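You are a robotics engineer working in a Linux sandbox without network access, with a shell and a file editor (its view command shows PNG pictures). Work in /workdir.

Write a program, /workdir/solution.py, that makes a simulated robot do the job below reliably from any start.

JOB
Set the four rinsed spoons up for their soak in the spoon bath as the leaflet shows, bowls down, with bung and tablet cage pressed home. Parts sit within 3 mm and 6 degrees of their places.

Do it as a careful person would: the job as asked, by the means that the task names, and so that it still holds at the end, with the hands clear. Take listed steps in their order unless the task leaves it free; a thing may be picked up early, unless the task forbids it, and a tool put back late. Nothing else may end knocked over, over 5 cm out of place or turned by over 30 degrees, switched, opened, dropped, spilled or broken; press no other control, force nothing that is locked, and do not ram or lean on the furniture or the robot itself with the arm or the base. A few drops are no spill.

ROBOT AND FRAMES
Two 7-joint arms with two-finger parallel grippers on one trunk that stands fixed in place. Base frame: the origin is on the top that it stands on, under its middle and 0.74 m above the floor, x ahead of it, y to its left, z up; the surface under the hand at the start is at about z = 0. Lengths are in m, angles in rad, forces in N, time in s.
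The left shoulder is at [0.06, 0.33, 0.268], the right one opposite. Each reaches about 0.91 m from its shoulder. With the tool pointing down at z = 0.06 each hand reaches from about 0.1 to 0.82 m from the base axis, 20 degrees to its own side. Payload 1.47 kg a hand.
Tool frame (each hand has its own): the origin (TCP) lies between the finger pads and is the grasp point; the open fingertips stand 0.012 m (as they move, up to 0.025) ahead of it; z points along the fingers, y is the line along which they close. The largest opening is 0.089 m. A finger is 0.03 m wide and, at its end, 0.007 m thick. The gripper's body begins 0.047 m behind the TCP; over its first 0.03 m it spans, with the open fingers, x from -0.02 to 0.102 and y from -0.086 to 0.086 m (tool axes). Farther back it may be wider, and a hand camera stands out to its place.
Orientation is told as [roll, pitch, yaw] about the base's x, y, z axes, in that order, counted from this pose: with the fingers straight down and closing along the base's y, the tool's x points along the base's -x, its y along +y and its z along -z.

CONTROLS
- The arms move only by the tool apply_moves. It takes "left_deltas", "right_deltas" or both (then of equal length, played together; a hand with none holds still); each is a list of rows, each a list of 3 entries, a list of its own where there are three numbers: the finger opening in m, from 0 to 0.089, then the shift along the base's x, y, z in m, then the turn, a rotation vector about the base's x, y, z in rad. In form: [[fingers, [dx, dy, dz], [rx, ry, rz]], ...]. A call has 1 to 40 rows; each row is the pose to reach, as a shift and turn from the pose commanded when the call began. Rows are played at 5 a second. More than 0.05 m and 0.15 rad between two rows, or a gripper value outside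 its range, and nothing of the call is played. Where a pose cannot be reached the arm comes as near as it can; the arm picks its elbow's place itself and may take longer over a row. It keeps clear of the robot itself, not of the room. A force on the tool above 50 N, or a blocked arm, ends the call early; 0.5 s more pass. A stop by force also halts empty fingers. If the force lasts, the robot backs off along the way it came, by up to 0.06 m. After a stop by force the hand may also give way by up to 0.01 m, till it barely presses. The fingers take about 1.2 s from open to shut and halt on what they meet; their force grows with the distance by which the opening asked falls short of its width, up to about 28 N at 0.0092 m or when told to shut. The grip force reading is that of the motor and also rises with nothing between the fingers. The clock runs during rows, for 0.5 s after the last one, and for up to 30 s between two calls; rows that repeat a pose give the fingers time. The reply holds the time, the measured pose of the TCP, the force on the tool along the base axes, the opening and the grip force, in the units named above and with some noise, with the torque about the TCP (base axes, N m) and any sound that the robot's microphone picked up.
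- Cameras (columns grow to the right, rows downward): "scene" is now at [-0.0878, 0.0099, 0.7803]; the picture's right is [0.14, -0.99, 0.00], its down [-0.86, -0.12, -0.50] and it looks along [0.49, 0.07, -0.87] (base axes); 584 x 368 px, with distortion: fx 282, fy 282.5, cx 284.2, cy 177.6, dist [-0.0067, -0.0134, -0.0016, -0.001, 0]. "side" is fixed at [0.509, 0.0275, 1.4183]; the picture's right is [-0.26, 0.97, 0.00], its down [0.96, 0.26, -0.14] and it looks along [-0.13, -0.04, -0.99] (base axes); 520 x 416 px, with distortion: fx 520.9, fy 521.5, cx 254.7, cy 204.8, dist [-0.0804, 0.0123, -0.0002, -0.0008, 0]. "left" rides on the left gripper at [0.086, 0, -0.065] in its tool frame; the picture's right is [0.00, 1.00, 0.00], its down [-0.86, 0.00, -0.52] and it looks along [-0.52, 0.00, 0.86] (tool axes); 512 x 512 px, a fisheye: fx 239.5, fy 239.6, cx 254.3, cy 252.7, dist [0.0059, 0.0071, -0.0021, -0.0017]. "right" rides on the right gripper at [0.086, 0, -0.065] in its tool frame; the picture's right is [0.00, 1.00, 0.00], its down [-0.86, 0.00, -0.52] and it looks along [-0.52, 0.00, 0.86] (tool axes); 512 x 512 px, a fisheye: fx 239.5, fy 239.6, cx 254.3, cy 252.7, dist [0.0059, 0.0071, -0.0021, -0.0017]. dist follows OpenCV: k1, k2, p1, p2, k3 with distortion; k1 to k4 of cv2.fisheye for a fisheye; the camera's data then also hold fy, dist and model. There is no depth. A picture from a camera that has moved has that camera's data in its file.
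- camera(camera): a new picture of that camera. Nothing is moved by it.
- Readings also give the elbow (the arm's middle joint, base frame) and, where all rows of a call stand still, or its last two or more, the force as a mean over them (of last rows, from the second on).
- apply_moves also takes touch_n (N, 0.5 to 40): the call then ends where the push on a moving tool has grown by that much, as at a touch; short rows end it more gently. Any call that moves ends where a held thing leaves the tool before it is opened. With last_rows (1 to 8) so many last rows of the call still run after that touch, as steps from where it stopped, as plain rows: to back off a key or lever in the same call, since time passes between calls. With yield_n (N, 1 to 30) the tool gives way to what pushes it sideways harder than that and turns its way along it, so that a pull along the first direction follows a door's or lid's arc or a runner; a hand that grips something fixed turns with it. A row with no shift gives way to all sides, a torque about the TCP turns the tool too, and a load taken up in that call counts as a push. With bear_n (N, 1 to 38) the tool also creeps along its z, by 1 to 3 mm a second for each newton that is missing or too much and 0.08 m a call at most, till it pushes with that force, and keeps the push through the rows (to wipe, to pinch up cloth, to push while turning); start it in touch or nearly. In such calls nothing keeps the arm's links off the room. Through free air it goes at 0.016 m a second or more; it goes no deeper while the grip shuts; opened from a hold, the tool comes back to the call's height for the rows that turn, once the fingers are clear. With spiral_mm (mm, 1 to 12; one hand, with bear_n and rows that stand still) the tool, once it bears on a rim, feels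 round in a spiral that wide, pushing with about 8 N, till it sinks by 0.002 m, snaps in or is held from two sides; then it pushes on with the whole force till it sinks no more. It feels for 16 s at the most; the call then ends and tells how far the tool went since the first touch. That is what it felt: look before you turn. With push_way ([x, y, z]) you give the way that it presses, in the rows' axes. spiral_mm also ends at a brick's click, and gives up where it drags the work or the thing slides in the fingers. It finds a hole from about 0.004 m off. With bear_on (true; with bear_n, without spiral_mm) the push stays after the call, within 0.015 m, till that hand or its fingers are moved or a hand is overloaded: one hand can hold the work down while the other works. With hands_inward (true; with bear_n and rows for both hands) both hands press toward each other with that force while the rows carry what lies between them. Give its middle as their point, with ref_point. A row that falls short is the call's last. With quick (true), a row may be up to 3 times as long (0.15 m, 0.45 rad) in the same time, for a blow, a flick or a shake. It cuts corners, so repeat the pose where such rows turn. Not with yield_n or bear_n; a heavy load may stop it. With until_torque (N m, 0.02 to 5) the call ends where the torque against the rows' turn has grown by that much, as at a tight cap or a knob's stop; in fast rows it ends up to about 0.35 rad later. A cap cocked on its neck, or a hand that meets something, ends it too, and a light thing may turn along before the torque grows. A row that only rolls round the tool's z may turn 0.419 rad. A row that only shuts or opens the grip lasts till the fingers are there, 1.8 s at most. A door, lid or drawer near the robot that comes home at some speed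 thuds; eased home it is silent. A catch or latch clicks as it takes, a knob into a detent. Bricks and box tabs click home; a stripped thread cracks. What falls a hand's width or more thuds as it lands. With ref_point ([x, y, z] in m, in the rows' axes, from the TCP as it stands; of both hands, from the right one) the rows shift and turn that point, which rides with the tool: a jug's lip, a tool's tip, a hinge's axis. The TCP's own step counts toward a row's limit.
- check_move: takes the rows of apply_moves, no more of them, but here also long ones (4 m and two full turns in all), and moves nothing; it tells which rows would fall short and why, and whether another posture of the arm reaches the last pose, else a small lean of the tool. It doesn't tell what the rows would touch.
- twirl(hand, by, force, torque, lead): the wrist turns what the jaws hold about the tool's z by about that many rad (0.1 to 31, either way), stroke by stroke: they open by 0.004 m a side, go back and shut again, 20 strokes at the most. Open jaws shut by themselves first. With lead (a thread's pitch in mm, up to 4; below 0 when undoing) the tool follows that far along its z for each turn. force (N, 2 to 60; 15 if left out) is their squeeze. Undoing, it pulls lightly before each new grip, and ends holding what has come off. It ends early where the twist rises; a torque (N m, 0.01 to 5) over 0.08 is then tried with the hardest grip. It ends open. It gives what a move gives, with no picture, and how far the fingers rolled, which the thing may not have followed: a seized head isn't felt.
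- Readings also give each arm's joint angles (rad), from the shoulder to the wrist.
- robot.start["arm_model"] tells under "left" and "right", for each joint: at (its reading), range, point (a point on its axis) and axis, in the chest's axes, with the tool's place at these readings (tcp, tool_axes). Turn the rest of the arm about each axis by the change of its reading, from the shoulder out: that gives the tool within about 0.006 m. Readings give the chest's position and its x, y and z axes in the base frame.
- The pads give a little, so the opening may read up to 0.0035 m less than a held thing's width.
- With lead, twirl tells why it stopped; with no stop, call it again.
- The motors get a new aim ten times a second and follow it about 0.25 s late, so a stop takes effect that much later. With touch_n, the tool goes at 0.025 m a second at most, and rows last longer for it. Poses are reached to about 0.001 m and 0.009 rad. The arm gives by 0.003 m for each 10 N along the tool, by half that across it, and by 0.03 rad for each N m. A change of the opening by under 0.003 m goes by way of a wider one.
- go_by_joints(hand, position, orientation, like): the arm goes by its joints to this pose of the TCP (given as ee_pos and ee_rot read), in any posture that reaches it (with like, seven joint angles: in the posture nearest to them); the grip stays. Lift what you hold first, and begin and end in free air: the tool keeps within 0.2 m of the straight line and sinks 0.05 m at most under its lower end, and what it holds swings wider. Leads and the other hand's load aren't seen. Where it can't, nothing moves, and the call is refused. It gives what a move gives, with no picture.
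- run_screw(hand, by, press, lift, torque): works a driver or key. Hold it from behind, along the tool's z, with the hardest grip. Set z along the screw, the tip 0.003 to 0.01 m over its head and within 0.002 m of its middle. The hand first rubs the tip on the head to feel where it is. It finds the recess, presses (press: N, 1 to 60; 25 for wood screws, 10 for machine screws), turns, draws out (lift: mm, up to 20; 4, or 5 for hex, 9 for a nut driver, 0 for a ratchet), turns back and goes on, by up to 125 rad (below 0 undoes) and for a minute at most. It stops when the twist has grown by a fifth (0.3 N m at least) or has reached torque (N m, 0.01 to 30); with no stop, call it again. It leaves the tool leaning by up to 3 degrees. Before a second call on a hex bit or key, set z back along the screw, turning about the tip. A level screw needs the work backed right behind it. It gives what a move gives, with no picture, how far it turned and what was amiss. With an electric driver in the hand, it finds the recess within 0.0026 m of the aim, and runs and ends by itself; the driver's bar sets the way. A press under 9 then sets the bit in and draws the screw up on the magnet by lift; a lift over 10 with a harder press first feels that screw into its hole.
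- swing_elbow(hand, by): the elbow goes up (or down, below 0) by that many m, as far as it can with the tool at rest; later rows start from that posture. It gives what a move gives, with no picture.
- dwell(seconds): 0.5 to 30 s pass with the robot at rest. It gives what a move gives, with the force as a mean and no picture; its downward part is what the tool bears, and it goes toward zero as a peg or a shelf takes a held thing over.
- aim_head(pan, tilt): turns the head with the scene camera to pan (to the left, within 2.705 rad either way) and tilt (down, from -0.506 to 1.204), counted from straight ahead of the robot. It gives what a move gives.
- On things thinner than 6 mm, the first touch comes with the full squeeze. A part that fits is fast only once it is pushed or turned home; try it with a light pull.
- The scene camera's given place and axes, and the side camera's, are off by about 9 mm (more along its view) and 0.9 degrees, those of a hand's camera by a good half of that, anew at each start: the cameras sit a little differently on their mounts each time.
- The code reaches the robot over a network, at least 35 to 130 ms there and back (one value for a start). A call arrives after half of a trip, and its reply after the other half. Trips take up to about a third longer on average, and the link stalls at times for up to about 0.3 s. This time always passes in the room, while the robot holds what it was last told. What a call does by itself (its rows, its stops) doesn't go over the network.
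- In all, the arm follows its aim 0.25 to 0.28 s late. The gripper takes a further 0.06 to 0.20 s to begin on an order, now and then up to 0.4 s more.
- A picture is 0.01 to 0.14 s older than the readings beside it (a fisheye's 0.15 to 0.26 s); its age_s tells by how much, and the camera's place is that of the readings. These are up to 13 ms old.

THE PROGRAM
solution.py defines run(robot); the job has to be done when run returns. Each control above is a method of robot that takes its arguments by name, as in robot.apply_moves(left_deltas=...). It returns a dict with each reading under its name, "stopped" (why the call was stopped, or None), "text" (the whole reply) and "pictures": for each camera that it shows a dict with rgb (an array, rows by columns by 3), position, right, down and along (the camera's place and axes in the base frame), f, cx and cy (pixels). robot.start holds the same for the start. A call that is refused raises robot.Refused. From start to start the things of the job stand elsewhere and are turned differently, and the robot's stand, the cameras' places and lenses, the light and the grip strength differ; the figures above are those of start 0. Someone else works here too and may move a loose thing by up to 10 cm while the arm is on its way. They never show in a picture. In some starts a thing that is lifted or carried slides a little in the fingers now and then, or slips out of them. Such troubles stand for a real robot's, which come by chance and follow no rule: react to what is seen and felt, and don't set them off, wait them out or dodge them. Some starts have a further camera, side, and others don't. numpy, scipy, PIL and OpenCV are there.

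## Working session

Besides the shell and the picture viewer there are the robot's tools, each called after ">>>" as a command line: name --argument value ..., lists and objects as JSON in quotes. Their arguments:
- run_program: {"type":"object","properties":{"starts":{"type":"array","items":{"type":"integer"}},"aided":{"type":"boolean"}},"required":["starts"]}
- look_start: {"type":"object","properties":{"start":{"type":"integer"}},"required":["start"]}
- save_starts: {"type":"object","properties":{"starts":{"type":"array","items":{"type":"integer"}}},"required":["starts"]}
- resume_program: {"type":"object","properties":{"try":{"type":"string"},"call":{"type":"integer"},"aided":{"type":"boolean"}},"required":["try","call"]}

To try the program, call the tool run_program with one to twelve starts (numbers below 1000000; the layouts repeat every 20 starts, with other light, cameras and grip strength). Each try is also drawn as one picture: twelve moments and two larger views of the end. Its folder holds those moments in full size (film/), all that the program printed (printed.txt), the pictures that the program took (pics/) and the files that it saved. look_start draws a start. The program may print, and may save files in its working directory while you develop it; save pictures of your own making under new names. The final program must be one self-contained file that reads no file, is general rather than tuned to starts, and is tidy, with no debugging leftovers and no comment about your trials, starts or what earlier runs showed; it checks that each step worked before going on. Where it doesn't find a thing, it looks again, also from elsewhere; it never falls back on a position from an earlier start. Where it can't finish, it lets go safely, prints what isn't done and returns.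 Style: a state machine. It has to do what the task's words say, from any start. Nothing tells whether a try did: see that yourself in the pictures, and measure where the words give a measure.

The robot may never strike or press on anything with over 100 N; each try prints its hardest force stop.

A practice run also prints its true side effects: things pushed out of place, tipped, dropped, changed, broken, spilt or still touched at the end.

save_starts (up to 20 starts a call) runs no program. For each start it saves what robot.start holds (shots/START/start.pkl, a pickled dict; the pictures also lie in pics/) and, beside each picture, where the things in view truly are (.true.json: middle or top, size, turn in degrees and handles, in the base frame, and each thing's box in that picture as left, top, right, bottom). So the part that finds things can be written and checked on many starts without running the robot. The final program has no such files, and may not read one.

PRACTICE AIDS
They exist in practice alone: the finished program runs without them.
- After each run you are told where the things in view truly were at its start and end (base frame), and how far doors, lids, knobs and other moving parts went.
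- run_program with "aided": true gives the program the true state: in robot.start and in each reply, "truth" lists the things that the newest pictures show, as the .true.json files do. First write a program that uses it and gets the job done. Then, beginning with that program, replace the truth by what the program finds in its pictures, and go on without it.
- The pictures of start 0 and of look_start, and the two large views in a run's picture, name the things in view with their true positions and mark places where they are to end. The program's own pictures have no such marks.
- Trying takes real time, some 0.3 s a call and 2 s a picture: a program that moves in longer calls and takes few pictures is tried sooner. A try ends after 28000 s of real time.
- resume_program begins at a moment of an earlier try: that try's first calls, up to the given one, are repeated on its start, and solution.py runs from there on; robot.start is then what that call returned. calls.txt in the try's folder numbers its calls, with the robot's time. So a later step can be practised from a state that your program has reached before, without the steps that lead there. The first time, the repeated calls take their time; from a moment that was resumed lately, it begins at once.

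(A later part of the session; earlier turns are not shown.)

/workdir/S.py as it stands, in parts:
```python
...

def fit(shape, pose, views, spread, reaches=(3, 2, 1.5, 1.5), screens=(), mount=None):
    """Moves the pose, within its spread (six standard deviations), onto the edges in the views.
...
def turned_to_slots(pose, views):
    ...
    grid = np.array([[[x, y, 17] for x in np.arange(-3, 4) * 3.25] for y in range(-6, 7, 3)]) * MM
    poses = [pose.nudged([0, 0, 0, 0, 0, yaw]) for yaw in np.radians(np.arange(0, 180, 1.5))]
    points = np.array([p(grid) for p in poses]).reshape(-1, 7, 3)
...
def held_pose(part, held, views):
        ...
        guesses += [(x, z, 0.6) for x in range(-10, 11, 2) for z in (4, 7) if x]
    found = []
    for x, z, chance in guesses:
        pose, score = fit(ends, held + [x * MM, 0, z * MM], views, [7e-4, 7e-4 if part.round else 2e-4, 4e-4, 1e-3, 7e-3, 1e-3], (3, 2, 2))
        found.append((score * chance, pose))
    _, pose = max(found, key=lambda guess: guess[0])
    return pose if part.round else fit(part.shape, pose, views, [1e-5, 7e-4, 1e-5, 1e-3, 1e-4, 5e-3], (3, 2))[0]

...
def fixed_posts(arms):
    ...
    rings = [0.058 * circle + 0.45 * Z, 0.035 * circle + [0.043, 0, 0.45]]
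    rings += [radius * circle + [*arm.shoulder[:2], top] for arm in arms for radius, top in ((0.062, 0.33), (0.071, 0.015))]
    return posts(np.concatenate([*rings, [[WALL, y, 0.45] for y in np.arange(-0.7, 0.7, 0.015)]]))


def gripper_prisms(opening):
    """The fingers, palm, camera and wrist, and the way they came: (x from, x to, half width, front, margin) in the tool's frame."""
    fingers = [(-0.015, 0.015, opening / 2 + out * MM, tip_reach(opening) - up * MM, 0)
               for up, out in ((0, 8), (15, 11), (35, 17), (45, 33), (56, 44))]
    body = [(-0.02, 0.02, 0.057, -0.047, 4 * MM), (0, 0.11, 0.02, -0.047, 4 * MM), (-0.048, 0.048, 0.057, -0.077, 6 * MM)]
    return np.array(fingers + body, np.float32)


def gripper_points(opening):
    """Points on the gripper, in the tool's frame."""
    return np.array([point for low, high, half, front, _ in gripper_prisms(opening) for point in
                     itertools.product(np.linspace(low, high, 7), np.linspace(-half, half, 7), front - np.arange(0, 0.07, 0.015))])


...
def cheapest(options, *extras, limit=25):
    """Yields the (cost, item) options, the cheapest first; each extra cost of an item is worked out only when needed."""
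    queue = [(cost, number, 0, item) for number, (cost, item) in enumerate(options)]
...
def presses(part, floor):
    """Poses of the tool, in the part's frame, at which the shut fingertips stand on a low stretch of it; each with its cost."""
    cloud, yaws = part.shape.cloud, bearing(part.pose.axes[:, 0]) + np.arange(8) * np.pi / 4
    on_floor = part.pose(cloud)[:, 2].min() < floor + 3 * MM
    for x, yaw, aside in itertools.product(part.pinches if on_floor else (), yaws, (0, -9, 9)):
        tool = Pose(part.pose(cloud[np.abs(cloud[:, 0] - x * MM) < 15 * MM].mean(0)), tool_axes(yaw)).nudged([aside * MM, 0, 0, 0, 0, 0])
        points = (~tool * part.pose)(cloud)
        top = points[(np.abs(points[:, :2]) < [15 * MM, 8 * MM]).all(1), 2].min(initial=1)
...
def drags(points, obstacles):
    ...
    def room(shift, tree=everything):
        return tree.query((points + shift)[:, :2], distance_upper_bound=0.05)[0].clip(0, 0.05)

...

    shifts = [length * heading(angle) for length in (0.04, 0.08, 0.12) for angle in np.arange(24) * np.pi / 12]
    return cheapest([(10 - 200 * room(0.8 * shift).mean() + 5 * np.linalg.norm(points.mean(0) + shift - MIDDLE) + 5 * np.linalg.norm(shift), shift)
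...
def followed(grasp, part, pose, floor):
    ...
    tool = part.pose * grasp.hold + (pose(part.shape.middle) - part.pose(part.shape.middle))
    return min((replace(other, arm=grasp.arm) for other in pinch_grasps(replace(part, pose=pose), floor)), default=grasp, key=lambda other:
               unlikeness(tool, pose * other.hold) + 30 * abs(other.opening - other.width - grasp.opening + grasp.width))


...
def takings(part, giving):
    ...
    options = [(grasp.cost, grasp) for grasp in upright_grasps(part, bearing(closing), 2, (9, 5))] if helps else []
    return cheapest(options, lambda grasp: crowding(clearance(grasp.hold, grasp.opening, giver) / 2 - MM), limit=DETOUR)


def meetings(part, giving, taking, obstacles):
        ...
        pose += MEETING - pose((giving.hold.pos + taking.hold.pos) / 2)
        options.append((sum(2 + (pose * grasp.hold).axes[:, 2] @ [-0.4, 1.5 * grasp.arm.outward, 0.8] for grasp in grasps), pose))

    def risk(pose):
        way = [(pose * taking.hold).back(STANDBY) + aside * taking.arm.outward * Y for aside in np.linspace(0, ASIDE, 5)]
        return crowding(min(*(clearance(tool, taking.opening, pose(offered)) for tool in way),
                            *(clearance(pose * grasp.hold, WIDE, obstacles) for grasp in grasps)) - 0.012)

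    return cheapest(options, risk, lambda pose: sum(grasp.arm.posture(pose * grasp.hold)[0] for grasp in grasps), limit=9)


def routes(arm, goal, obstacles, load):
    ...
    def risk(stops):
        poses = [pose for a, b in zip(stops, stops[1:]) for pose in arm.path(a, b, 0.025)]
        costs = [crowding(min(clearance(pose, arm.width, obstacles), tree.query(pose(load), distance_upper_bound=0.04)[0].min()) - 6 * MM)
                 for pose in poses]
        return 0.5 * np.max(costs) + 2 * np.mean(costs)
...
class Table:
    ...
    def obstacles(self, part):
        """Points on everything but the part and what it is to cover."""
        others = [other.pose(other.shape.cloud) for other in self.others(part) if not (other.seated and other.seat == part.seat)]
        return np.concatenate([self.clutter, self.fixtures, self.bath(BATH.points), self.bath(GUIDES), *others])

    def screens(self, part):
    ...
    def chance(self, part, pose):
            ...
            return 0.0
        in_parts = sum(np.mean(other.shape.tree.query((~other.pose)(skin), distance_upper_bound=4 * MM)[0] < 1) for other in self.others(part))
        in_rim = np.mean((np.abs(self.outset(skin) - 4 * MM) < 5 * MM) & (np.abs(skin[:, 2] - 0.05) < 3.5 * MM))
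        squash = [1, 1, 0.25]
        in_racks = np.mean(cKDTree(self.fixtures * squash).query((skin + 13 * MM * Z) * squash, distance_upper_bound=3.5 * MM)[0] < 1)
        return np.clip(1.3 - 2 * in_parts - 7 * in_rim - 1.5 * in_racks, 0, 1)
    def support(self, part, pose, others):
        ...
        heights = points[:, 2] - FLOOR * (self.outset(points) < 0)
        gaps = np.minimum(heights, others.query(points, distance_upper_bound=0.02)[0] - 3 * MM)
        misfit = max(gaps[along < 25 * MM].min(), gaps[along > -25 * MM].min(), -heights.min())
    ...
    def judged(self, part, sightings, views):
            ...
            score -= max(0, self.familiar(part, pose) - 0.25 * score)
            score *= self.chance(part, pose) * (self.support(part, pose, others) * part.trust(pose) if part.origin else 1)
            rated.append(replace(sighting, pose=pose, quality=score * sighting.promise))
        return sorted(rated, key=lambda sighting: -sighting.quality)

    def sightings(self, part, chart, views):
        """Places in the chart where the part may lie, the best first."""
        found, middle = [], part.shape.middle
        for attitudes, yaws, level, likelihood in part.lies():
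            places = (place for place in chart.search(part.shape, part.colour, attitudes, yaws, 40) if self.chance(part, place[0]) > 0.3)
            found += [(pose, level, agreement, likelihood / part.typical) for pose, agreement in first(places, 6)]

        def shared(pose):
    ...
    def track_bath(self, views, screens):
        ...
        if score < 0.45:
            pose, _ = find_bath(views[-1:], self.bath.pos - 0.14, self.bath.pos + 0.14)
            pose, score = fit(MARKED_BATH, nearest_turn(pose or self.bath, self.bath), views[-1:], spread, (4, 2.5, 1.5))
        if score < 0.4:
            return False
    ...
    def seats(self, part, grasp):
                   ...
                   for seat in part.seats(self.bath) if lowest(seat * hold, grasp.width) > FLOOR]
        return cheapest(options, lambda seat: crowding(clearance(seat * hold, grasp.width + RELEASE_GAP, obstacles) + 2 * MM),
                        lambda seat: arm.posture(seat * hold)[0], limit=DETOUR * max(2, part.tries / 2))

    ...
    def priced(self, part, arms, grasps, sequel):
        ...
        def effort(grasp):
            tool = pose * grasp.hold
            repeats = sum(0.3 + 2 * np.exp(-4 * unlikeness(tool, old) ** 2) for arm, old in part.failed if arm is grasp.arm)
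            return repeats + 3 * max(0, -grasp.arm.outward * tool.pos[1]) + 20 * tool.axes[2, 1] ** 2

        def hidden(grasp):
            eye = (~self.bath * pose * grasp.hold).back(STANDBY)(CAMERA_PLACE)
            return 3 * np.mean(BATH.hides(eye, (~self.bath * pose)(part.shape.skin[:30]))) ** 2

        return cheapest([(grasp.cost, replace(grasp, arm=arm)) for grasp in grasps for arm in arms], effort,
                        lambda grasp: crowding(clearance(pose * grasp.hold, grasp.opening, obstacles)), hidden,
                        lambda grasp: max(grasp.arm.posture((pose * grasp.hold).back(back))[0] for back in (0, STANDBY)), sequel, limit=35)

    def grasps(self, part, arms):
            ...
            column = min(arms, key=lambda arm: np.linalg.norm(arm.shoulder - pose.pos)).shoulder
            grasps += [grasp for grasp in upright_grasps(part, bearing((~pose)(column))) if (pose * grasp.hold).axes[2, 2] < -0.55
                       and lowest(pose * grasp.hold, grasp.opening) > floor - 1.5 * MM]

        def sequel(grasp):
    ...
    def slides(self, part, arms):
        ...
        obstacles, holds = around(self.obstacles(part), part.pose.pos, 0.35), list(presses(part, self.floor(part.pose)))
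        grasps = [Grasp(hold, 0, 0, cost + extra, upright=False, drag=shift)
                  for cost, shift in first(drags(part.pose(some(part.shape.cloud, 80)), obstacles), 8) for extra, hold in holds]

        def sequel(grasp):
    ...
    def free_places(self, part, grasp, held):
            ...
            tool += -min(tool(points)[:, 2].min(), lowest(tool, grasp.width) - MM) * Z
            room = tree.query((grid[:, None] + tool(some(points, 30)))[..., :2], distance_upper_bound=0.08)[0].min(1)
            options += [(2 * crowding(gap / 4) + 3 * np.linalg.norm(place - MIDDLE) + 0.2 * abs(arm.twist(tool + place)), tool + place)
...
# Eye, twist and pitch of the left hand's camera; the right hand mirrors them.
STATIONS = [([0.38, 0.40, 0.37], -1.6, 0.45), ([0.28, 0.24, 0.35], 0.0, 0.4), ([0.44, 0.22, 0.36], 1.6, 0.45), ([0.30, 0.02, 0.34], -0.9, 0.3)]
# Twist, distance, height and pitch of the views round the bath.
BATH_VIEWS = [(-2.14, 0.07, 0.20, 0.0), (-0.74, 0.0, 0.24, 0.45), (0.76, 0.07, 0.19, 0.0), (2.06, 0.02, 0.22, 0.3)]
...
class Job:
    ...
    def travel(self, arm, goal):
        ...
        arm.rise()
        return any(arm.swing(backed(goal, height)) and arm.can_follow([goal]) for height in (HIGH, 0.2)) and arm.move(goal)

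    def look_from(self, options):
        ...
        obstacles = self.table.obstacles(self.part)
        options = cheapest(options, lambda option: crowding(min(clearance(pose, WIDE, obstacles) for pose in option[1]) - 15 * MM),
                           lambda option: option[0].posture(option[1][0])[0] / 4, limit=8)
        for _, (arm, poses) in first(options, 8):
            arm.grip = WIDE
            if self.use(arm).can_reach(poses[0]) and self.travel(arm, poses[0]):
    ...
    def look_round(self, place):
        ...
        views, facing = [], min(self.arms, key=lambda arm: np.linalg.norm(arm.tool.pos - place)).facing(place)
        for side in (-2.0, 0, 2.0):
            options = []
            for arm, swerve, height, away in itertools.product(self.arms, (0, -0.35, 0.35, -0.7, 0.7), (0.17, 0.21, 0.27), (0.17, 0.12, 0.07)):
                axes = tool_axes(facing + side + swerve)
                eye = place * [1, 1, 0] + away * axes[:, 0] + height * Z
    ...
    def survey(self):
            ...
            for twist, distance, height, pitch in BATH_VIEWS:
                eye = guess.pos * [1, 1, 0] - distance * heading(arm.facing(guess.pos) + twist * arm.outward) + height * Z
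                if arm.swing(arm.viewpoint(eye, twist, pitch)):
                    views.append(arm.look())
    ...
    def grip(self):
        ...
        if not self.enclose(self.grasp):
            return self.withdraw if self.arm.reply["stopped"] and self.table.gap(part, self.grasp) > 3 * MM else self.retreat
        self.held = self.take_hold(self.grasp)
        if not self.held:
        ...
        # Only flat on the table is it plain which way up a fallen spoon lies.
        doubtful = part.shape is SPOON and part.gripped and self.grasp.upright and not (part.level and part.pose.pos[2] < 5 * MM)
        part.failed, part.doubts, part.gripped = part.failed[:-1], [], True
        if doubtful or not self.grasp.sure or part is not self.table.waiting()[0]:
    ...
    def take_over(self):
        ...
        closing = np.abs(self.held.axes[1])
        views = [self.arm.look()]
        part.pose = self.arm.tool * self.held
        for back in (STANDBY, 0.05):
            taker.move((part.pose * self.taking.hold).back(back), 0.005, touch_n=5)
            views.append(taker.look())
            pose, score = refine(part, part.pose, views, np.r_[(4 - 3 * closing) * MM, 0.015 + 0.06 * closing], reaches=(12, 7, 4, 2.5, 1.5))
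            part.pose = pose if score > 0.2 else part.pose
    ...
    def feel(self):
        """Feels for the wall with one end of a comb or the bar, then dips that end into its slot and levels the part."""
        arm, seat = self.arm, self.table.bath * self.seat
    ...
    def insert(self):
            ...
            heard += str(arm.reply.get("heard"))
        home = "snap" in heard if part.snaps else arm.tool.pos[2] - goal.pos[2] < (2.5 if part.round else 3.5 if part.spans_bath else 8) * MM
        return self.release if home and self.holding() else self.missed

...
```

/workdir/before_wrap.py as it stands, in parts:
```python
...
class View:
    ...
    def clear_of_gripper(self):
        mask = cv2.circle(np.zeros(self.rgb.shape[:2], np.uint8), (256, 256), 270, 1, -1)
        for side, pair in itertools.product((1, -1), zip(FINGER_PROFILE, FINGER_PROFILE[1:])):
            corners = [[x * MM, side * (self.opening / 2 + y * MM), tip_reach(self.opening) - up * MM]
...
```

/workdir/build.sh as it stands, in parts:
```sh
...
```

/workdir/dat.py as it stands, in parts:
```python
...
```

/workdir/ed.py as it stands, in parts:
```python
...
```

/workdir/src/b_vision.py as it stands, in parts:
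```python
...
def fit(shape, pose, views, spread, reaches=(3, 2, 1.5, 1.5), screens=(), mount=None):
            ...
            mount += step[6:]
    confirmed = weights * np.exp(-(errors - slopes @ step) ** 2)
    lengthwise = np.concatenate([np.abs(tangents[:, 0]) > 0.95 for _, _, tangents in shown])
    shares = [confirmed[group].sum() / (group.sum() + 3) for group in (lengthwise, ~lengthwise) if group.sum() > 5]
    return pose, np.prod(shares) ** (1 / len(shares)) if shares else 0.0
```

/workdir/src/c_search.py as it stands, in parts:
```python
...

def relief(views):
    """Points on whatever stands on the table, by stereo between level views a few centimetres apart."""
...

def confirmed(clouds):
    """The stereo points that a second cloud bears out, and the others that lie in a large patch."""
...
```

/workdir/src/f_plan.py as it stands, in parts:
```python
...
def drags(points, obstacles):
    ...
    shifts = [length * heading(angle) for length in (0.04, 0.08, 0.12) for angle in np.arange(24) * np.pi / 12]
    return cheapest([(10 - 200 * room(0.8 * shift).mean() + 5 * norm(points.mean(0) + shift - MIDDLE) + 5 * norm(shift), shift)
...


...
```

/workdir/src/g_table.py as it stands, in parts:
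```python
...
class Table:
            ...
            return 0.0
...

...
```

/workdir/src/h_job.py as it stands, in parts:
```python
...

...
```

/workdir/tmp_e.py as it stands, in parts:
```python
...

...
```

```bash
cd /workdir; cat > tmp_a.py <<'EOF'
from ed import sub
sub('e_parts','pose.nudged([0, 0, 0, 0, 0, yaw]) for yaw in np.radians','pose.spun(yaw) for yaw in np.radians')
sub('f_plan','''    rings += [radius * circle + [*arm.shoulder[:2], top] for arm in arms for radius, top in ((0.062, 0.33), (0.071, 0.015))]
''','''    rings += [radius * circle + [*arm.shoulder[:2], top]
              for arm in arms for radius, top in ((0.062, 0.33), (0.071, 0.015))]
''')
sub('f_plan','''    """The fingers, palm, camera and wrist, and the way they came: (x from, x to, half width, front, margin) in the tool's frame."""
''','''    """The fingers, palm, camera and wrist, and the way they came.

    Each row holds x from, x to, half width, front and margin, in the tool's frame.
    """
''')
sub('f_plan','''    body = [(-0.02, 0.02, 0.057, -0.047, 4 * MM), (0, 0.11, 0.02, -0.047, 4 * MM), (-0.048, 0.048, 0.057, -0.077, 6 * MM)]
    return np.array(fingers + body, np.float32)
''','''    palm, camera = (-0.02, 0.02, 0.057, -0.047, 4 * MM), (0, 0.11, 0.02, -0.047, 4 * MM)
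    wrist = (-0.048, 0.048, 0.057, -0.077, 6 * MM)
    return np.array([*fingers, palm, camera, wrist], np.float32)
''')
sub('f_plan','''    return np.array([point for low, high, half, front, _ in gripper_prisms(opening) for point in
                     product(np.linspace(low, high, 7), np.linspace(-half, half, 7), front - np.arange(0, 0.07, 0.015))])
''','''    depths = np.arange(0, 0.07, 0.015)
    return np.array([point for low, high, half, front, _ in gripper_prisms(opening)
                     for point in product(np.linspace(low, high, 7), np.linspace(-half, half, 7), front - depths)])
''')
sub('f_plan','''the cheapest first; each extra cost of an item is worked out only when needed."""''','''the cheapest first; each extra cost is worked out only when needed."""''')
sub('f_plan','''    """Poses of the tool, in the part's frame, at which the shut fingertips stand on a low stretch of it; each with its cost."""
''','''    """Costs and poses of the tool, in the part's frame, with the shut fingertips standing on a low stretch of it."""
''')
sub('f_plan','''        tool = Pose(part.pose(cloud[np.abs(cloud[:, 0] - x * MM) < 15 * MM].mean(0)), tool_axes(yaw)).nudged([aside * MM, 0, 0, 0, 0, 0])
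''','''        stretch = cloud[np.abs(cloud[:, 0] - x * MM) < 15 * MM]
        tool = Pose(part.pose(stretch.mean(0)), tool_axes(yaw)) * Pose(aside * MM * X)
''')
sub('f_plan','tree.query((points + shift)[:, :2], distance_upper_bound=0.05)[0].clip(0, 0.05)','distances(tree, (points + shift)[:, :2], 0.05).clip(0, 0.05)')
sub('f_plan','''    shifts = [length * heading(angle)''','''    def cost(shift):
        return 10 - 200 * room(0.8 * shift).mean() + 5 * norm(points.mean(0) + shift - MIDDLE) + 5 * norm(shift)

    shifts = [length * heading(angle)''')
sub('f_plan','''    return cheapest([(10 - 200 * room(0.8 * shift).mean() + 5 * norm(points.mean(0) + shift - MIDDLE) + 5 * norm(shift), shift)
                     for shift in shifts if room(shift).mean() > room(0).mean() + 2 * MM], rubbing)
''','''    return cheapest([(cost(shift), shift) for shift in shifts if room(shift).mean() > room(0).mean() + 2 * MM], rubbing)
''')
sub('f_plan','''    return min((replace(other, arm=grasp.arm) for other in pinch_grasps(replace(part, pose=pose), floor)), default=grasp, key=lambda other:
               unlikeness(tool, pose * other.hold) + 30 * abs(other.opening - other.width - grasp.opening + grasp.width))
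''','''
    def change(other):
        return unlikeness(tool, pose * other.hold) + 30 * abs(other.opening - other.width - grasp.opening + grasp.width)

    return replace(min(pinch_grasps(replace(part, pose=pose), floor), default=grasp, key=change), arm=grasp.arm)
''')
sub('f_plan','''        options.append((sum(2 + (pose * grasp.hold).axes[:, 2] @ [-0.4, 1.5 * grasp.arm.outward, 0.8] for grasp in grasps), pose))
''','''        unease = sum(2 + (pose * grasp.hold).axes[:, 2] @ [-0.4, 1.5 * grasp.arm.outward, 0.8] for grasp in grasps)
        options.append((unease, pose))
''')
sub('f_plan','''        way = [(pose * taking.hold).back(STANDBY) + aside * taking.arm.outward * Y for aside in np.linspace(0, ASIDE, 5)]
''','''        standby = (pose * taking.hold).back(STANDBY)
        way = [standby + aside * taking.arm.outward * Y for aside in np.linspace(0, ASIDE, 5)]
''')
sub('f_plan','''    return cheapest(options, risk, lambda pose: sum(grasp.arm.posture(pose * grasp.hold)[0] for grasp in grasps), limit=9)
''','''    def strain(pose):
        return sum(grasp.arm.posture(pose * grasp.hold)[0] for grasp in grasps)

    return cheapest(options, risk, strain, limit=9)
''')
sub('f_plan','''        costs = [crowding(min(clearance(pose, arm.width, obstacles), tree.query(pose(load), distance_upper_bound=0.04)[0].min()) - 6 * MM)
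''','''        costs = [crowding(min(clearance(pose, arm.width, obstacles), distances(tree, pose(load), 0.04).min()) - 6 * MM)
''')
# table
sub('g_table','''        others = [other.pose(other.shape.cloud) for other in self.others(part) if not (other.seated and other.seat == part.seat)]
''','''        others = [other.pose(other.shape.cloud) for other in self.others(part)
                  if not (other.seated and other.seat == part.seat)]
''')
sub('g_table','other.shape.tree.query((~other.pose)(skin), distance_upper_bound=4 * MM)[0] < 1)','within(other.shape.tree, (~other.pose)(skin), 4 * MM))')
sub('g_table','cKDTree(self.fixtures * squash).query((skin + 13 * MM * Z) * squash, distance_upper_bound=3.5 * MM)[0] < 1)','within(cKDTree(self.fixtures * squash), (skin + 13 * MM * Z) * squash, 3.5 * MM))')
sub('g_table','others.query(points, distance_upper_bound=0.02)[0]','distances(others, points, 0.02)')
sub('g_table','''        if not part.origin or any(norm((other.origin(part.shape.middle) - pose(part.shape.middle))[:2]) < 12 * MM
                                  for other in self.parts if other.origin and other.shape is part.shape):
''','''        origins = [other.origin for other in self.parts if other.origin and other.shape is part.shape]
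        if not part.origin or any(part.shape.same_spot(origin, pose) for origin in origins):
''')
sub('g_table','''            score *= self.chance(part, pose) * (self.support(part, pose, others) * part.trust(pose) if part.origin else 1)
''','''            score *= self.chance(part, pose)
            if part.origin:
                score *= self.support(part, pose, others) * part.trust(pose)
''')
sub('g_table','''        found, middle = [], part.shape.middle
        for attitudes, yaws, level, likelihood in part.lies():
            places = (place for place in chart.search(part.shape, part.colour, attitudes, yaws, 40) if self.chance(part, place[0]) > 0.3)
            found += [(pose, level, agreement, likelihood / part.typical) for pose, agreement in first(places, 6)]
''','''        found = []
        for attitudes, yaws, level, likelihood in part.lies():
            places = chart.search(part.shape, part.colour, attitudes, yaws, 40)
            possible = (place for place in places if self.chance(part, place[0]) > 0.3)
            found += [(pose, level, agreement, likelihood / part.typical) for pose, agreement in first(possible, 6)]
''')
sub('g_table','if norm((other(middle) - pose(middle))[:2]) < 12 * MM)','if part.shape.same_spot(other, pose))')
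sub('g_table','''            pose, _ = find_bath(views[-1:], self.bath.pos - 0.14, self.bath.pos + 0.14)
            pose, score = fit(MARKED_BATH, nearest_turn(pose or self.bath, self.bath), views[-1:], spread, (4, 2.5, 1.5))
''','''            guess = find_bath(views[-1:], self.bath.pos - 0.14, self.bath.pos + 0.14)[0] or self.bath
            pose, score = fit(MARKED_BATH, nearest_turn(guess, self.bath), views[-1:], spread, (4, 2.5, 1.5))
''')
sub('g_table','''        return cheapest(options, lambda seat: crowding(clearance(seat * hold, grasp.width + RELEASE_GAP, obstacles) + 2 * MM),
''','''        return cheapest(options,
                        lambda seat: crowding(clearance(seat * hold, grasp.width + RELEASE_GAP, obstacles) + 2 * MM),
''')
sub('g_table','''            tool = pose * grasp.hold
            repeats = sum(0.3 + 2 * np.exp(-4 * unlikeness(tool, old) ** 2) for arm, old in part.failed if arm is grasp.arm)
''','''            tool, failed = pose * grasp.hold, [old for arm, old in part.failed if arm is grasp.arm]
            repeats = sum(0.3 + 2 * np.exp(-4 * unlikeness(tool, old) ** 2) for old in failed)
''')
sub('g_table','''        def hidden(grasp):
''','''        def cramped(grasp):
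            return crowding(clearance(pose * grasp.hold, grasp.opening, obstacles))

        def hidden(grasp):
''')
sub('g_table','''        return cheapest([(grasp.cost, replace(grasp, arm=arm)) for grasp in grasps for arm in arms], effort,
                        lambda grasp: crowding(clearance(pose * grasp.hold, grasp.opening, obstacles)), hidden,
                        lambda grasp: max(grasp.arm.posture((pose * grasp.hold).back(back))[0] for back in (0, STANDBY)), sequel, limit=35)
''','''        def strain(grasp):
            return max(grasp.arm.posture((pose * grasp.hold).back(back))[0] for back in (0, STANDBY))

        options = [(grasp.cost, replace(grasp, arm=arm)) for grasp in grasps for arm in arms]
        return cheapest(options, effort, cramped, hidden, strain, sequel, limit=35)
''')
sub('g_table','''            grasps += [grasp for grasp in upright_grasps(part, bearing((~pose)(column))) if (pose * grasp.hold).axes[2, 2] < -0.55
''','''            grasps += [grasp for grasp in upright_grasps(part, bearing((~pose)(column)))
                       if (pose * grasp.hold).axes[2, 2] < -0.55
''')
sub('g_table','''        grasps = [Grasp(hold, 0, 0, cost + extra, upright=False, drag=shift)
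                  for cost, shift in first(drags(part.pose(some(part.shape.cloud, 80)), obstacles), 8) for extra, hold in holds]
''','''        shifts = first(drags(part.pose(some(part.shape.cloud, 80)), obstacles), 8)
        grasps = [Grasp(hold, 0, 0, cost + extra, upright=False, drag=shift)
                  for cost, shift in shifts for extra, hold in holds]
''')
sub('g_table','tree.query((grid[:, None] + tool(some(points, 30)))[..., :2], distance_upper_bound=0.08)[0].min(1)','distances(tree, (grid[:, None] + tool(some(points, 30)))[..., :2], 0.08).min(1)')
sub('g_table','''            options += [(2 * crowding(gap / 4) + 3 * norm(place - MIDDLE) + 0.2 * abs(arm.twist(tool + place)), tool + place)
                        for place, gap in zip(grid, room) if gap > 0.012]
''','''            for place, gap in zip(grid[room > 0.012], room[room > 0.012]):
                cost = 2 * crowding(gap / 4) + 3 * norm(place - MIDDLE) + 0.2 * abs(arm.twist(tool + place))
                options.append((cost, tool + place))
''')
# job
sub('h_job','''0.0, 0.4), ([0.44, 0.22, 0.36]''','''0.0, 0.4),
            ([0.44, 0.22, 0.36]''')
sub('h_job','''        return any(arm.swing(backed(goal, height)) and arm.can_follow([goal]) for height in (HIGH, 0.2)) and arm.move(goal)
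''','''        above = any(arm.swing(backed(goal, height)) and arm.can_follow([goal]) for height in (HIGH, 0.2))
        return above and arm.move(goal)
''')
sub('h_job','''        options = cheapest(options, lambda option: crowding(min(clearance(pose, WIDE, obstacles) for pose in option[1]) - 15 * MM),
                           lambda option: option[0].posture(option[1][0])[0] / 4, limit=8)
        for _, (arm, poses) in first(options, 8):
''','''
        def cramped(option):
            return crowding(min(clearance(pose, WIDE, obstacles) for pose in option[1]) - 15 * MM)

        def strain(option):
            arm, poses = option
            return arm.posture(poses[0])[0] / 4

        for _, (arm, poses) in first(cheapest(options, cramped, strain, limit=8), 8):
''')
sub('h_job','''            options.append((4 * (height + inward) + norm(eye - arm.shoulder) + 0.5 * (side_on != bool(twist)), (arm, poses)))
''','''            cost = 4 * (height + inward) + norm(eye - arm.shoulder) + 0.5 * (side_on != bool(twist))
            options.append((cost, (arm, poses)))
''')
sub('h_job','''        for side in (-2.0, 0, 2.0):
            options = []
            for arm, swerve, height, away in product(self.arms, (0, -0.35, 0.35, -0.7, 0.7), (0.17, 0.21, 0.27), (0.17, 0.12, 0.07)):
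''','''        swerves, heights, ranges = (0, -0.35, 0.35, -0.7, 0.7), (0.17, 0.21, 0.27), (0.17, 0.12, 0.07)
        for side in (-2.0, 0, 2.0):
            options = []
            for arm, swerve, height, away in product(self.arms, swerves, heights, ranges):
''')
sub('h_job','''                eye = guess.pos * [1, 1, 0] - distance * heading(arm.facing(guess.pos) + twist * arm.outward) + height * Z
''','''                back = heading(arm.facing(guess.pos) + twist * arm.outward)
                eye = guess.pos * [1, 1, 0] - distance * back + height * Z
''')
sub('h_job','''            return self.withdraw if self.arm.reply["stopped"] and self.table.gap(part, self.grasp) > 3 * MM else self.retreat
''','''            unforeseen = self.arm.reply["stopped"] and self.table.gap(part, self.grasp) > 3 * MM
            return self.withdraw if unforeseen else self.retreat
''')
sub('h_job','''        doubtful = part.shape is SPOON and part.gripped and self.grasp.upright and not (part.level and part.pose.pos[2] < 5 * MM)
''','''        flat = part.level and part.pose.pos[2] < 5 * MM
        doubtful = part.shape is SPOON and part.gripped and self.grasp.upright and not flat
''')
sub('h_job','''        views = [self.arm.look()]
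        part.pose = self.arm.tool * self.held
''','''        spread = np.r_[(4 - 3 * closing) * MM, 0.015 + 0.06 * closing]
        views = [self.arm.look()]
        part.pose = self.arm.tool * self.held
''')
sub('h_job','views, np.r_[(4 - 3 * closing) * MM, 0.015 + 0.06 * closing], reaches','views, spread, reaches')
sub('h_job','''"""Feels for the wall with one end of a comb or the bar, then dips that end into its slot and levels the part."""''','''"""Feels for the wall with one end of a comb or the bar, dips that end into its slot and levels the part."""''')
sub('h_job','''        home = "snap" in heard if part.snaps else arm.tool.pos[2] - goal.pos[2] < (2.5 if part.round else 3.5 if part.spans_bath else 8) * MM
''','''        slack = (2.5 if part.round else 3.5 if part.spans_bath else 8) * MM
        home = "snap" in heard if part.snaps else arm.tool.pos[2] - goal.pos[2] < slack
''')
EOF
python3 tmp_a.py; ./build.sh final; awk 'length>120 {print NR": "$0}' solution.py; cat U.py T.py S.py | head -80
```

```text
1863 solution.py
from T import *
from lv import load,find,NAMES,ps as _ps
def view(e,L):
    m=[u for u in L if u['tag']=='parts'][0]
    c=json.load(open(e['file'][:-4]+'.json'));c['rgb']=cv2.imread(e['file'])[:,:,::-1]
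    v=View(c,Pose(e['pos'],e['axes']),e['w'],np.array(m['mounts'][e['side']])).mapped(Pose(-np.array(m['bias'][e['side']])));v.e=e;return v
def triples(L):
    P=[e for e in L if 'pic' in e and e['tag']=='survey'];out=[]
    for a,b,c in zip(P,P[1:],P[2:]):
        if abs(np.linalg.norm(np.subtract(a['pos'],b['pos']))-.04)<.005 and abs(np.linalg.norm(np.subtract(a['pos'],c['pos']))-.04)<.005 and a['side']==c['side']: out.append((a,b,c))
    return out
def pp(p): return _ps(dict(pos=p.pos,axes=p.axes))
SURVEYS=['016_start0']+['018_start%d'%k for k in (3,4,5,7,10,14,17,26)]
import sys,os,json,glob,time,pickle,numpy as np,cv2
np.set_printoptions(linewidth=200,suppress=True,precision=2)
src=''.join(open(f).read() for f in sorted(glob.glob('/workdir/src/[a-z]_*.py')))
open('/workdir/S.py','w').write(src)
from S import *
from dat import pics
from mont import mont,enh,grid
RUNS=sorted(glob.glob('/workdir/data/01[01]_start*'))
def mkview(e,mounts):
    c=json.load(open(e['file'][:-4]+'.json'));c['rgb']=cv2.imread(e['file'])[:,:,::-1]
    v=View(c,Pose(e['pos'],e['axes']),e['w'],mounts[e['side']]);v.e=e;return v
def tpose(t):
    return Pose([*t['centre'][:2],t['foot_top_z'][0]],turn(np.radians(t['yaw'])*Z))
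def truth0(P,name):
    for e in P:
        ts=[t for t in e['truth'] if t['name']==name]
        if ts: return ts
def draw(v,items,scale=2,box=None,mask=False):
    im=cv2.resize(enh(v.rgb[:,:,::-1]),None,fx=scale,fy=scale,interpolation=cv2.INTER_CUBIC)
    if mask:
        cs,_=cv2.findContours(cv2.resize(v.usable.astype(np.uint8),None,fx=scale,fy=scale,interpolation=cv2.INTER_NEAREST),cv2.RETR_LIST,cv2.CHAIN_APPROX_NONE);cv2.drawContours(im,cs,-1,(0,255,255),1)
    allp=[]
    for sh,p in items:
        i=sh.outline((~p)(v.camera.pos));q=(v.pixels(p(sh.points[i]))+.5)*scale-.5;allp.append(q)
        for u in q: cv2.circle(im,tuple((u*16).round().astype(int).tolist()),14,(0,0,255),-1,cv2.LINE_AA,4)
    if box:
        c=np.clip(np.median(allp[0],0),np.array(box)/2,512*scale-np.array(box)/2).astype(int);im=im[c[1]-box[1]//2:c[1]+box[1]//2,c[0]-box[0]//2:c[0]+box[0]//2]
    return im
def groups(P):
    G=[]
    for e in P:
        if e['name'] is None: continue
        if e['tag']=='stereo' and (not G or G[-1][-1]['tag']!='stereo'): G.append([])
        if G: G[-1].append(e)
    return G
def part_truth(g,tag='near'):
    e=([e for e in g if e['tag']==tag] or [None])[0]
    ts=[t for t in e['truth'] if t['name']==e['name']] if e else []
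    return min(ts,key=lambda t:np.linalg.norm(np.subtract(t['centre'],e['pos']))) if ts else None
SH={'drain bung':BUNG,'sterilising tablet':TABLET,'tablet cage':CAGE,'blue comb':comb(12.4),'white comb':comb(22.7),'steel weight bar':BAR,'white dosing spoon':SPOON,'brown dosing spoon':SPOON,'red dosing spoon':SPOON}
"""Sets four spoons up in the spoon bath, with bung, tablet, cage, combs and weight bar."""
import copy
import heapq
import itertools
from dataclasses import dataclass, field, replace

import cv2
import numpy as np
from scipy.optimize import least_squares
from scipy.spatial import cKDTree
from scipy.spatial.transform import Rotation

# ---------------------------------------------------------------- geometry

MM = 0.001
X, Y, Z = np.eye(3)
TOOL_DOWN = np.diag([-1.0, 1.0, -1.0])


def unit(vectors):
    return vectors / (np.linalg.norm(vectors, axis=-1, keepdims=True) + 1e-12)


def wrap(angle):
    return (angle + np.pi) % (2 * np.pi) - np.pi
```

```bash
cd /workdir; sed -i 's/^from S import \*/from S import *\nimport itertools/' T.py; sed -n 1,25p lv.py | cut -c1-200; cat > t_same.py <<'EOF'
"""drives a build with the recorded replies of a run; writes its calls and the lines it reached"""
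import sys,json,pickle,importlib,numpy as np,cv2,traceback
from lv import load,find
cv2.setNumThreads(1)
mod,run=sys.argv[1:3];M=importlib.import_module(mod);L=load(find(run));out=[];hit=set()
class End(BaseException): pass
class R:
    class Refused(Exception): pass
    def __init__(s):
        s.start=pickle.load(open(f"shots/{int(run.split('start')[1])%20}/start.pkl",'rb'));s.st={k:v for k,v in s.start.items() if k.startswith(('left','right'))};s.i=0
    def next(s,test):
        while s.i<len(L) and not test(L[s.i]): s.i+=1
        if s.i>=len(L) or len(out)>2500: raise End
        s.i+=1;return L[s.i-1]
    def move(s,side):
        e=s.next(lambda e:e['tag']=='call' and e['side']==side)
        for a,b in(('_ee_pos','pos'),('_ee_rot','rot'),('_grip_width','w'),('_ft_force','F'),('_joint angles','q')): s.st[side+a]=e[b]
        return dict(s.st,stopped=e['stop'],heard=e['heard'],text='\n'.join(e['text']))
    def apply_moves(s,**k): out.append(k);return s.move('left' if 'left_deltas' in k else 'right')
    def go_by_joints(s,**k): out.append(k);return s.move(k['hand'])
    def dwell(s,seconds): return dict(s.st,stopped=None,text='')
    def check_move(s,**k):
        out.append(k);j=s.i
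        while j<len(L) and L[j]['tag'] not in('check','call') and 'pic' not in L[j]: j+=1
        if j<len(L) and L[j]['tag']=='check': s.i=j+1;return dict(text=L[j]['text'])
        if len(out)>2500: raise End
        return dict(text='ok')
    def camera(s,camera):
        e=s.next(lambda e:'pic' in e and e['side']==camera);c=json.load(open(e['file'][:-4]+'.json'));c['rgb']=cv2.imread(e['file'])[:,:,::-1];return dict(pictures={camera:c})
mon=sys.monitoring;mon.use_tool_id(1,'cov')
def line(code,n):
    if code.co_filename==M.__file__: hit.add(n)
    return mon.DISABLE
mon.register_callback(1,mon.events.LINE,line);mon.set_events(1,mon.events.LINE)
try: M.run(R())
except End: print('end of log')
print(mod,run,len(out),'calls');pickle.dump((out,hit),open(f'/tmp/same_{mod}_{run}.pkl','wb'))
EOF
export OMP_NUM_THREADS=1 OPENBLAS_NUM_THREADS=1
time (for m in before_wrap solution; do (for r in 030_start93 030_start82; do timeout 270 python3 t_same.py $m $r; done) & done; wait)
```

```text
"""log viewer: lv.py dir [from_n to_n] ; brief by default"""
import sys,json,glob,numpy as np,cv2
np.set_printoptions(linewidth=200,suppress=True,precision=1)
NAMES={'bung':'drain bung','tablet':'sterilising tablet','tablet cage':'tablet cage','blue comb':'blue comb','white comb':'white comb','white spoon':'white dosing spoon','first brown spoon':'brown dos
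def find(a):
    g=sorted(glob.glob(f'/workdir/runs/*{a}')+glob.glob(f'/workdir/data/*{a}'),key=lambda s:s.split('/')[-1]);return g[-1]
def mm(v): return np.array(v)*1000
def yaw(p): a=np.array(p['axes']);return np.degrees(np.arctan2(a[1,0],a[0,0]))
def tilt(p): return np.degrees(np.arccos(min(1,np.array(p['axes'])[2,2])))
def ps(p): return 'None' if not p else f"{mm(p['pos'])} y{yaw(p):.1f} t{tilt(p):.1f}"
def load(d):
    L=json.load(open(d+'/log.json'));fs=[f for f in sorted(glob.glob(d+'/pics/*.png'),key=lambda f:int(f.split('/')[-1].split('_')[0])) if 'scene' not in f and '/000_' not in f and 'side' not in f]
    name=None
    for e in L:
        if e['tag']=='state': name=e['name']
        if 'pic' in e: e['file']=fs[e['pic']-1] if e['pic']<=len(fs) else None
        e['part']=name
    return L
def brief(L):
    line='';cur=0
    for e in L:
        t=e['tag']
        if t=='state':
            if e['name']!=cur and e['state']!='choose':
                print(line);cur=e['name'];line=f"{cur}@{e['n']}:"
end of log
solution 030_start93 196 calls
end of log
before_wrap 030_start93 196 calls
end of log
before_wrap 030_start82 196 calls
end of log
solution 030_start82 196 calls
real	1m44.766s
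user	3m10.401s
sys	0m2.443s
```

```bash
cd /workdir; cat > t_same.py <<'EOF'
"""outputs of the main functions of a build on saved states"""
import sys,json,pickle,importlib,numpy as np,cv2
from lv import load,find
cv2.setNumThreads(1)
mod=sys.argv[1];M=importlib.import_module(mod);globals().update({k:v for k,v in vars(M).items() if k[0]!='_'});out=[];hit=set()
mon=sys.monitoring;mon.use_tool_id(1,'cov')
def line(code,n):
    if code.co_filename==M.__file__: hit.add(n)
    return mon.DISABLE
mon.register_callback(1,mon.events.LINE,line);mon.set_events(1,mon.events.LINE)
def flat(v):
    if isinstance(v,Pose): return [*v.pos,*v.axes.ravel()]
    if isinstance(v,Grasp): return flat([v.hold,v.width,v.opening,v.cost,v.upright,v.arm and v.arm.outward,v.drag])
    if isinstance(v,Sighting): return flat([v.pose,v.level,v.promise,v.quality])
    if isinstance(v,dict): return flat([u for u in v.values() if not isinstance(u,str)] if 'like' not in v else [v['position'],v['orientation'],v['like']])
    if isinstance(v,np.ndarray): return v.ravel().tolist()
    if isinstance(v,(list,tuple)): return [x for u in v for x in flat(u)]
    return [] if v is None else [float(v)]
def put(tag,v): out.append((tag,np.array(flat(v))));return v
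def pic(e):
    c=json.load(open(e['file'][:-4]+'.json'));c['rgb']=cv2.imread(e['file'])[:,:,::-1];return c
class Fake:
    class Refused(Exception): pass
    def __init__(s,L,start):
        s.start=pickle.load(open(f'shots/{start}/start.pkl','rb'));s.state={k:v for k,v in s.start.items() if k.startswith(('left','right'))};s.P=[e for e in L if 'pic' in e];s.i=0;s.width=0
    def r(s): return dict(s.state,stopped=None,time=0,text='',heard='snap')
    def go_by_joints(s,**k):
        put('go',k);s.state[k['hand']+'_ee_pos']=k['position'];s.state[k['hand']+'_ee_rot']=k['orientation'];return s.r()
    def apply_moves(s,**k):
        put('move',k)
        for h in('left','right'):
            if h+'_deltas' in k:
                g,d,r=k[h+'_deltas'][-1];s.state[h+'_ee_pos']=(np.array(s.state[h+'_ee_pos'])+d).tolist();s.state[h+'_grip_width']=g or s.width
                s.state[h+'_ee_rot']=(Rotation.from_rotvec(r)*Rotation.from_euler('xyz',s.state[h+'_ee_rot'])).as_euler('xyz').tolist()
        return s.r()
    def dwell(s,seconds): return s.r()
    def check_move(s,**k): return dict(text='ok')
    def camera(s,camera): s.i+=1;return dict(pictures={camera:pic(s.P[(s.i-1)%len(s.P)])})
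for run in sys.argv[2:]:
    L=load(find(run));f=Fake(L,int(run.split('start')[1])%20);j=Job(f);T=j.table;j.survey();put('survey',[T.bath,T.clutter,[p.pose for p in T.parts]])
    m=[u for u in L if u['tag']=='parts'][0]
    view=lambda e:View(pic(e),Pose(e['pos'],e['axes']),e['w'],np.array(m['mounts'][e['side']])).mapped(Pose(-np.array(m['bias'][e['side']])))
    seen=set()
    for i,e in enumerate(L):
        if e['tag']!='state' or e['state'] not in('reach','find','inspect','align'): continue
        key=(e['state'],e['name'][-4:],e['level'])
        if key in seen: continue
        seen.add(key);T.bath=Pose(**e['bath']);f.i=sum('pic' in u for u in L[:i]);V=[view(u) for u in f.P[f.i:f.i+3]]
        for p in T.parts:
            if 'poses' in e: q=e['poses'][p.name];p.pose=q and Pose(**q);p.seated=p.name in e['seated']
            if p.name==e['name']: j.part=part=p;p.level=e['level']
        j.held=None
        if e['state']=='find' and part.pose and e['level']:
            put('sight',T.sightings(part,Chart(V,part.pose.pos-.15,part.pose.pos+.15),V)[:4]);j.look_round(part.pose.pos)
        if e['state']=='inspect':
            j.look_down(T.bath.pos);T.bath=T.bath+.05*X;put('bath',[T.track_bath(V,T.screens(None)),T.bath])
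        if e['state']=='align': put('held',held_pose(part,Pose(**e['held']),V[:2]))
        if e['state']=='reach':
            G=put('grasps',list(first(T.grasps(part,j.arms),2)))
            if not part.level: put('slides',list(first(T.slides(part,j.arms),1)))
            if G:
                g=j.grasp=G[0][1];part.failed=[(g.arm,part.pose*g.hold)];put('followed',followed(g,part,part.pose+MM*X,0));j.travel(g.arm,(part.pose*g.hold).back(.1));f.width=g.width
                j.grip();j.held=~g.hold;put('free',list(first(T.free_places(part,g,j.held),1)))
                if g.upright: j.carry()==j.align and j.insert()
                elif j.offer()==j.take_over: j.take_over()
print(mod,len(out));pickle.dump((out,hit),open(f'/tmp/same_{mod}.pkl','wb'))
EOF
cat > t_same2.py <<'EOF'
import pickle,numpy as np,difflib,collections
(a,_),(b,hit)=(pickle.load(open(f'/tmp/same_{m}.pkl','rb')) for m in('before_wrap','solution'))
print(len(a),len(b),collections.Counter(t for t,_ in b))
print('differ',[(i,t) for i,((t,u),(s,v)) in enumerate(zip(a,b)) if t!=s or u.shape!=v.shape or not np.allclose(u,v,atol=1e-7)][:10])
A=open('before_wrap.py').read().replace('np.linalg.norm','norm').replace('itertools.','').split('\n');B=open('solution.py').read().split('\n')
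for op,_,_,j1,j2 in difflib.SequenceMatcher(None,A,B,autojunk=False).get_opcodes():
    if op in('replace','insert'):
        for n in range(j1,j2):
            if n+1 not in hit and B[n].startswith(' ') and '"""' not in B[n]: print('not run',n+1,B[n])
EOF
export OMP_NUM_THREADS=1 OPENBLAS_NUM_THREADS=1
time (for m in before_wrap solution; do timeout 560 python3 t_same.py $m 030_start85 & done; wait); python3 t_same2.py
```

```text
solution 223
before_wrap 223
223 223 Counter({'move': 160, 'go': 22, 'grasps': 8, 'followed': 8, 'free': 8, 'held': 6, 'sight': 4, 'bath': 4, 'slides': 2, 'survey': 1})
differ []
not run 80     def spun(self, angle):
not run 131     def same_spot(self, pose, other):
not run 169     signs = np.repeat([[1, 1, 0], [-1, 1, 0], [-1, -1, 0], [1, -1, 0]], 4, 0)
not run 170     centres = signs * [half[0] - corner, half[1] - corner, 0]
not run 188               lathe(BOWL, (74.9, 0)))
not run 194                    for y, top in ((34, 46), (-16, 50), (-66, 46)) for side in (-7, 0, 7)]) * MM
not run 909     Each row holds x from, x to, half width, front and margin, in the tool's frame.
not run 1364             ([0.44, 0.22, 0.36], 1.6, 0.45), ([0.30, 0.02, 0.34], -0.9, 0.3)]
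not run 1419         above = any(arm.swing(backed(goal, height)) and arm.can_follow([goal]) for height in (HIGH, 0.2))
not run 1420         return above and arm.move(goal)
not run 1660             unforeseen = self.arm.reply["stopped"] and self.table.gap(part, self.grasp) > 3 * MM
not run 1661             return self.withdraw if unforeseen else self.retreat
real	1m36.602s
user	2m55.847s
sys	0m1.477s
```

```bash
cd /workdir; cat > t_names.py <<'EOF'
import ast,re,builtins,symtable
s=open('solution.py').read();t=ast.parse(s)
for n in ast.walk(t):
    names=[n.name] if isinstance(n,(ast.FunctionDef,ast.ClassDef)) else [a.asname or a.name for a in n.names] if isinstance(n,(ast.Import,ast.ImportFrom)) else [n.id] if isinstance(n,ast.Name) and isinstance(n.ctx,ast.Store) else [n.attr] if isinstance(n,ast.Attribute) and isinstance(n.ctx,ast.Store) else []
    for k in names:
        if k[0]!='_' and len(re.findall(r'\b'+k+r'\b',s))<2: print('unused',k)
    if isinstance(n,ast.FunctionDef):
        ld={m.id for m in ast.walk(n) if isinstance(m,ast.Name) and isinstance(m.ctx,ast.Load)}
        st={m.id for m in ast.walk(n) if isinstance(m,ast.Name) and isinstance(m.ctx,ast.Store)}|{a.arg for a in n.args.args}
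        if st-ld-{'_','self'}: print('unused in',n.name,st-ld-{'_','self'})
top=symtable.symtable(s,'s','exec');G={x.get_name() for x in top.get_symbols() if x.is_assigned() or x.is_imported() or x.is_namespace()}
def walk(tb):
    for x in tb.get_symbols():
        if x.is_global() and x.get_name() not in G and not hasattr(builtins,x.get_name()): print('undefined',tb.get_name(),x.get_name())
        if tb is not top and tb.get_type()=='function' and x.is_local() and x.get_name() in F: print('shadows',tb.get_name(),x.get_name())
    for c in tb.get_children(): walk(c)
F={n.name for n in t.body if isinstance(n,ast.FunctionDef)}|{'norm','product','islice','field','replace','copy'}
walk(top)
EOF
python3 t_names.py
```

```text
shadows fit confirmed
shadows relief first
```

```bash
cd /workdir; cat > tmp_a.py <<'EOF'
import re
from ed import sub
sub('b_vision','    confirmed = weights *','    matches = weights *')
sub('b_vision','[confirmed[group].sum()','[matches[group].sum()')
s=open('src/c_search.py').read();a=s.index('def relief');b=s.index('def confirmed')
s=s[:a]+re.sub(r'\bfirst\b','base',s[a:b])+s[b:];open('src/c_search.py','w').write(s)
EOF
python3 tmp_a.py; ./build.sh final; python3 t_names.py; export OMP_NUM_THREADS=1 OPENBLAS_NUM_THREADS=1; python3 t_same.py solution 030_start85; python3 t_same2.py | head -2; mkdir -p old9; cp src/* old9/; ./build.sh
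```

```text
1863 solution.py
solution 223
223 223 Counter({'move': 160, 'go': 22, 'grasps': 8, 'followed': 8, 'free': 8, 'held': 6, 'sight': 4, 'bath': 4, 'slides': 2, 'survey': 1})
differ []
1947 solution.py
```

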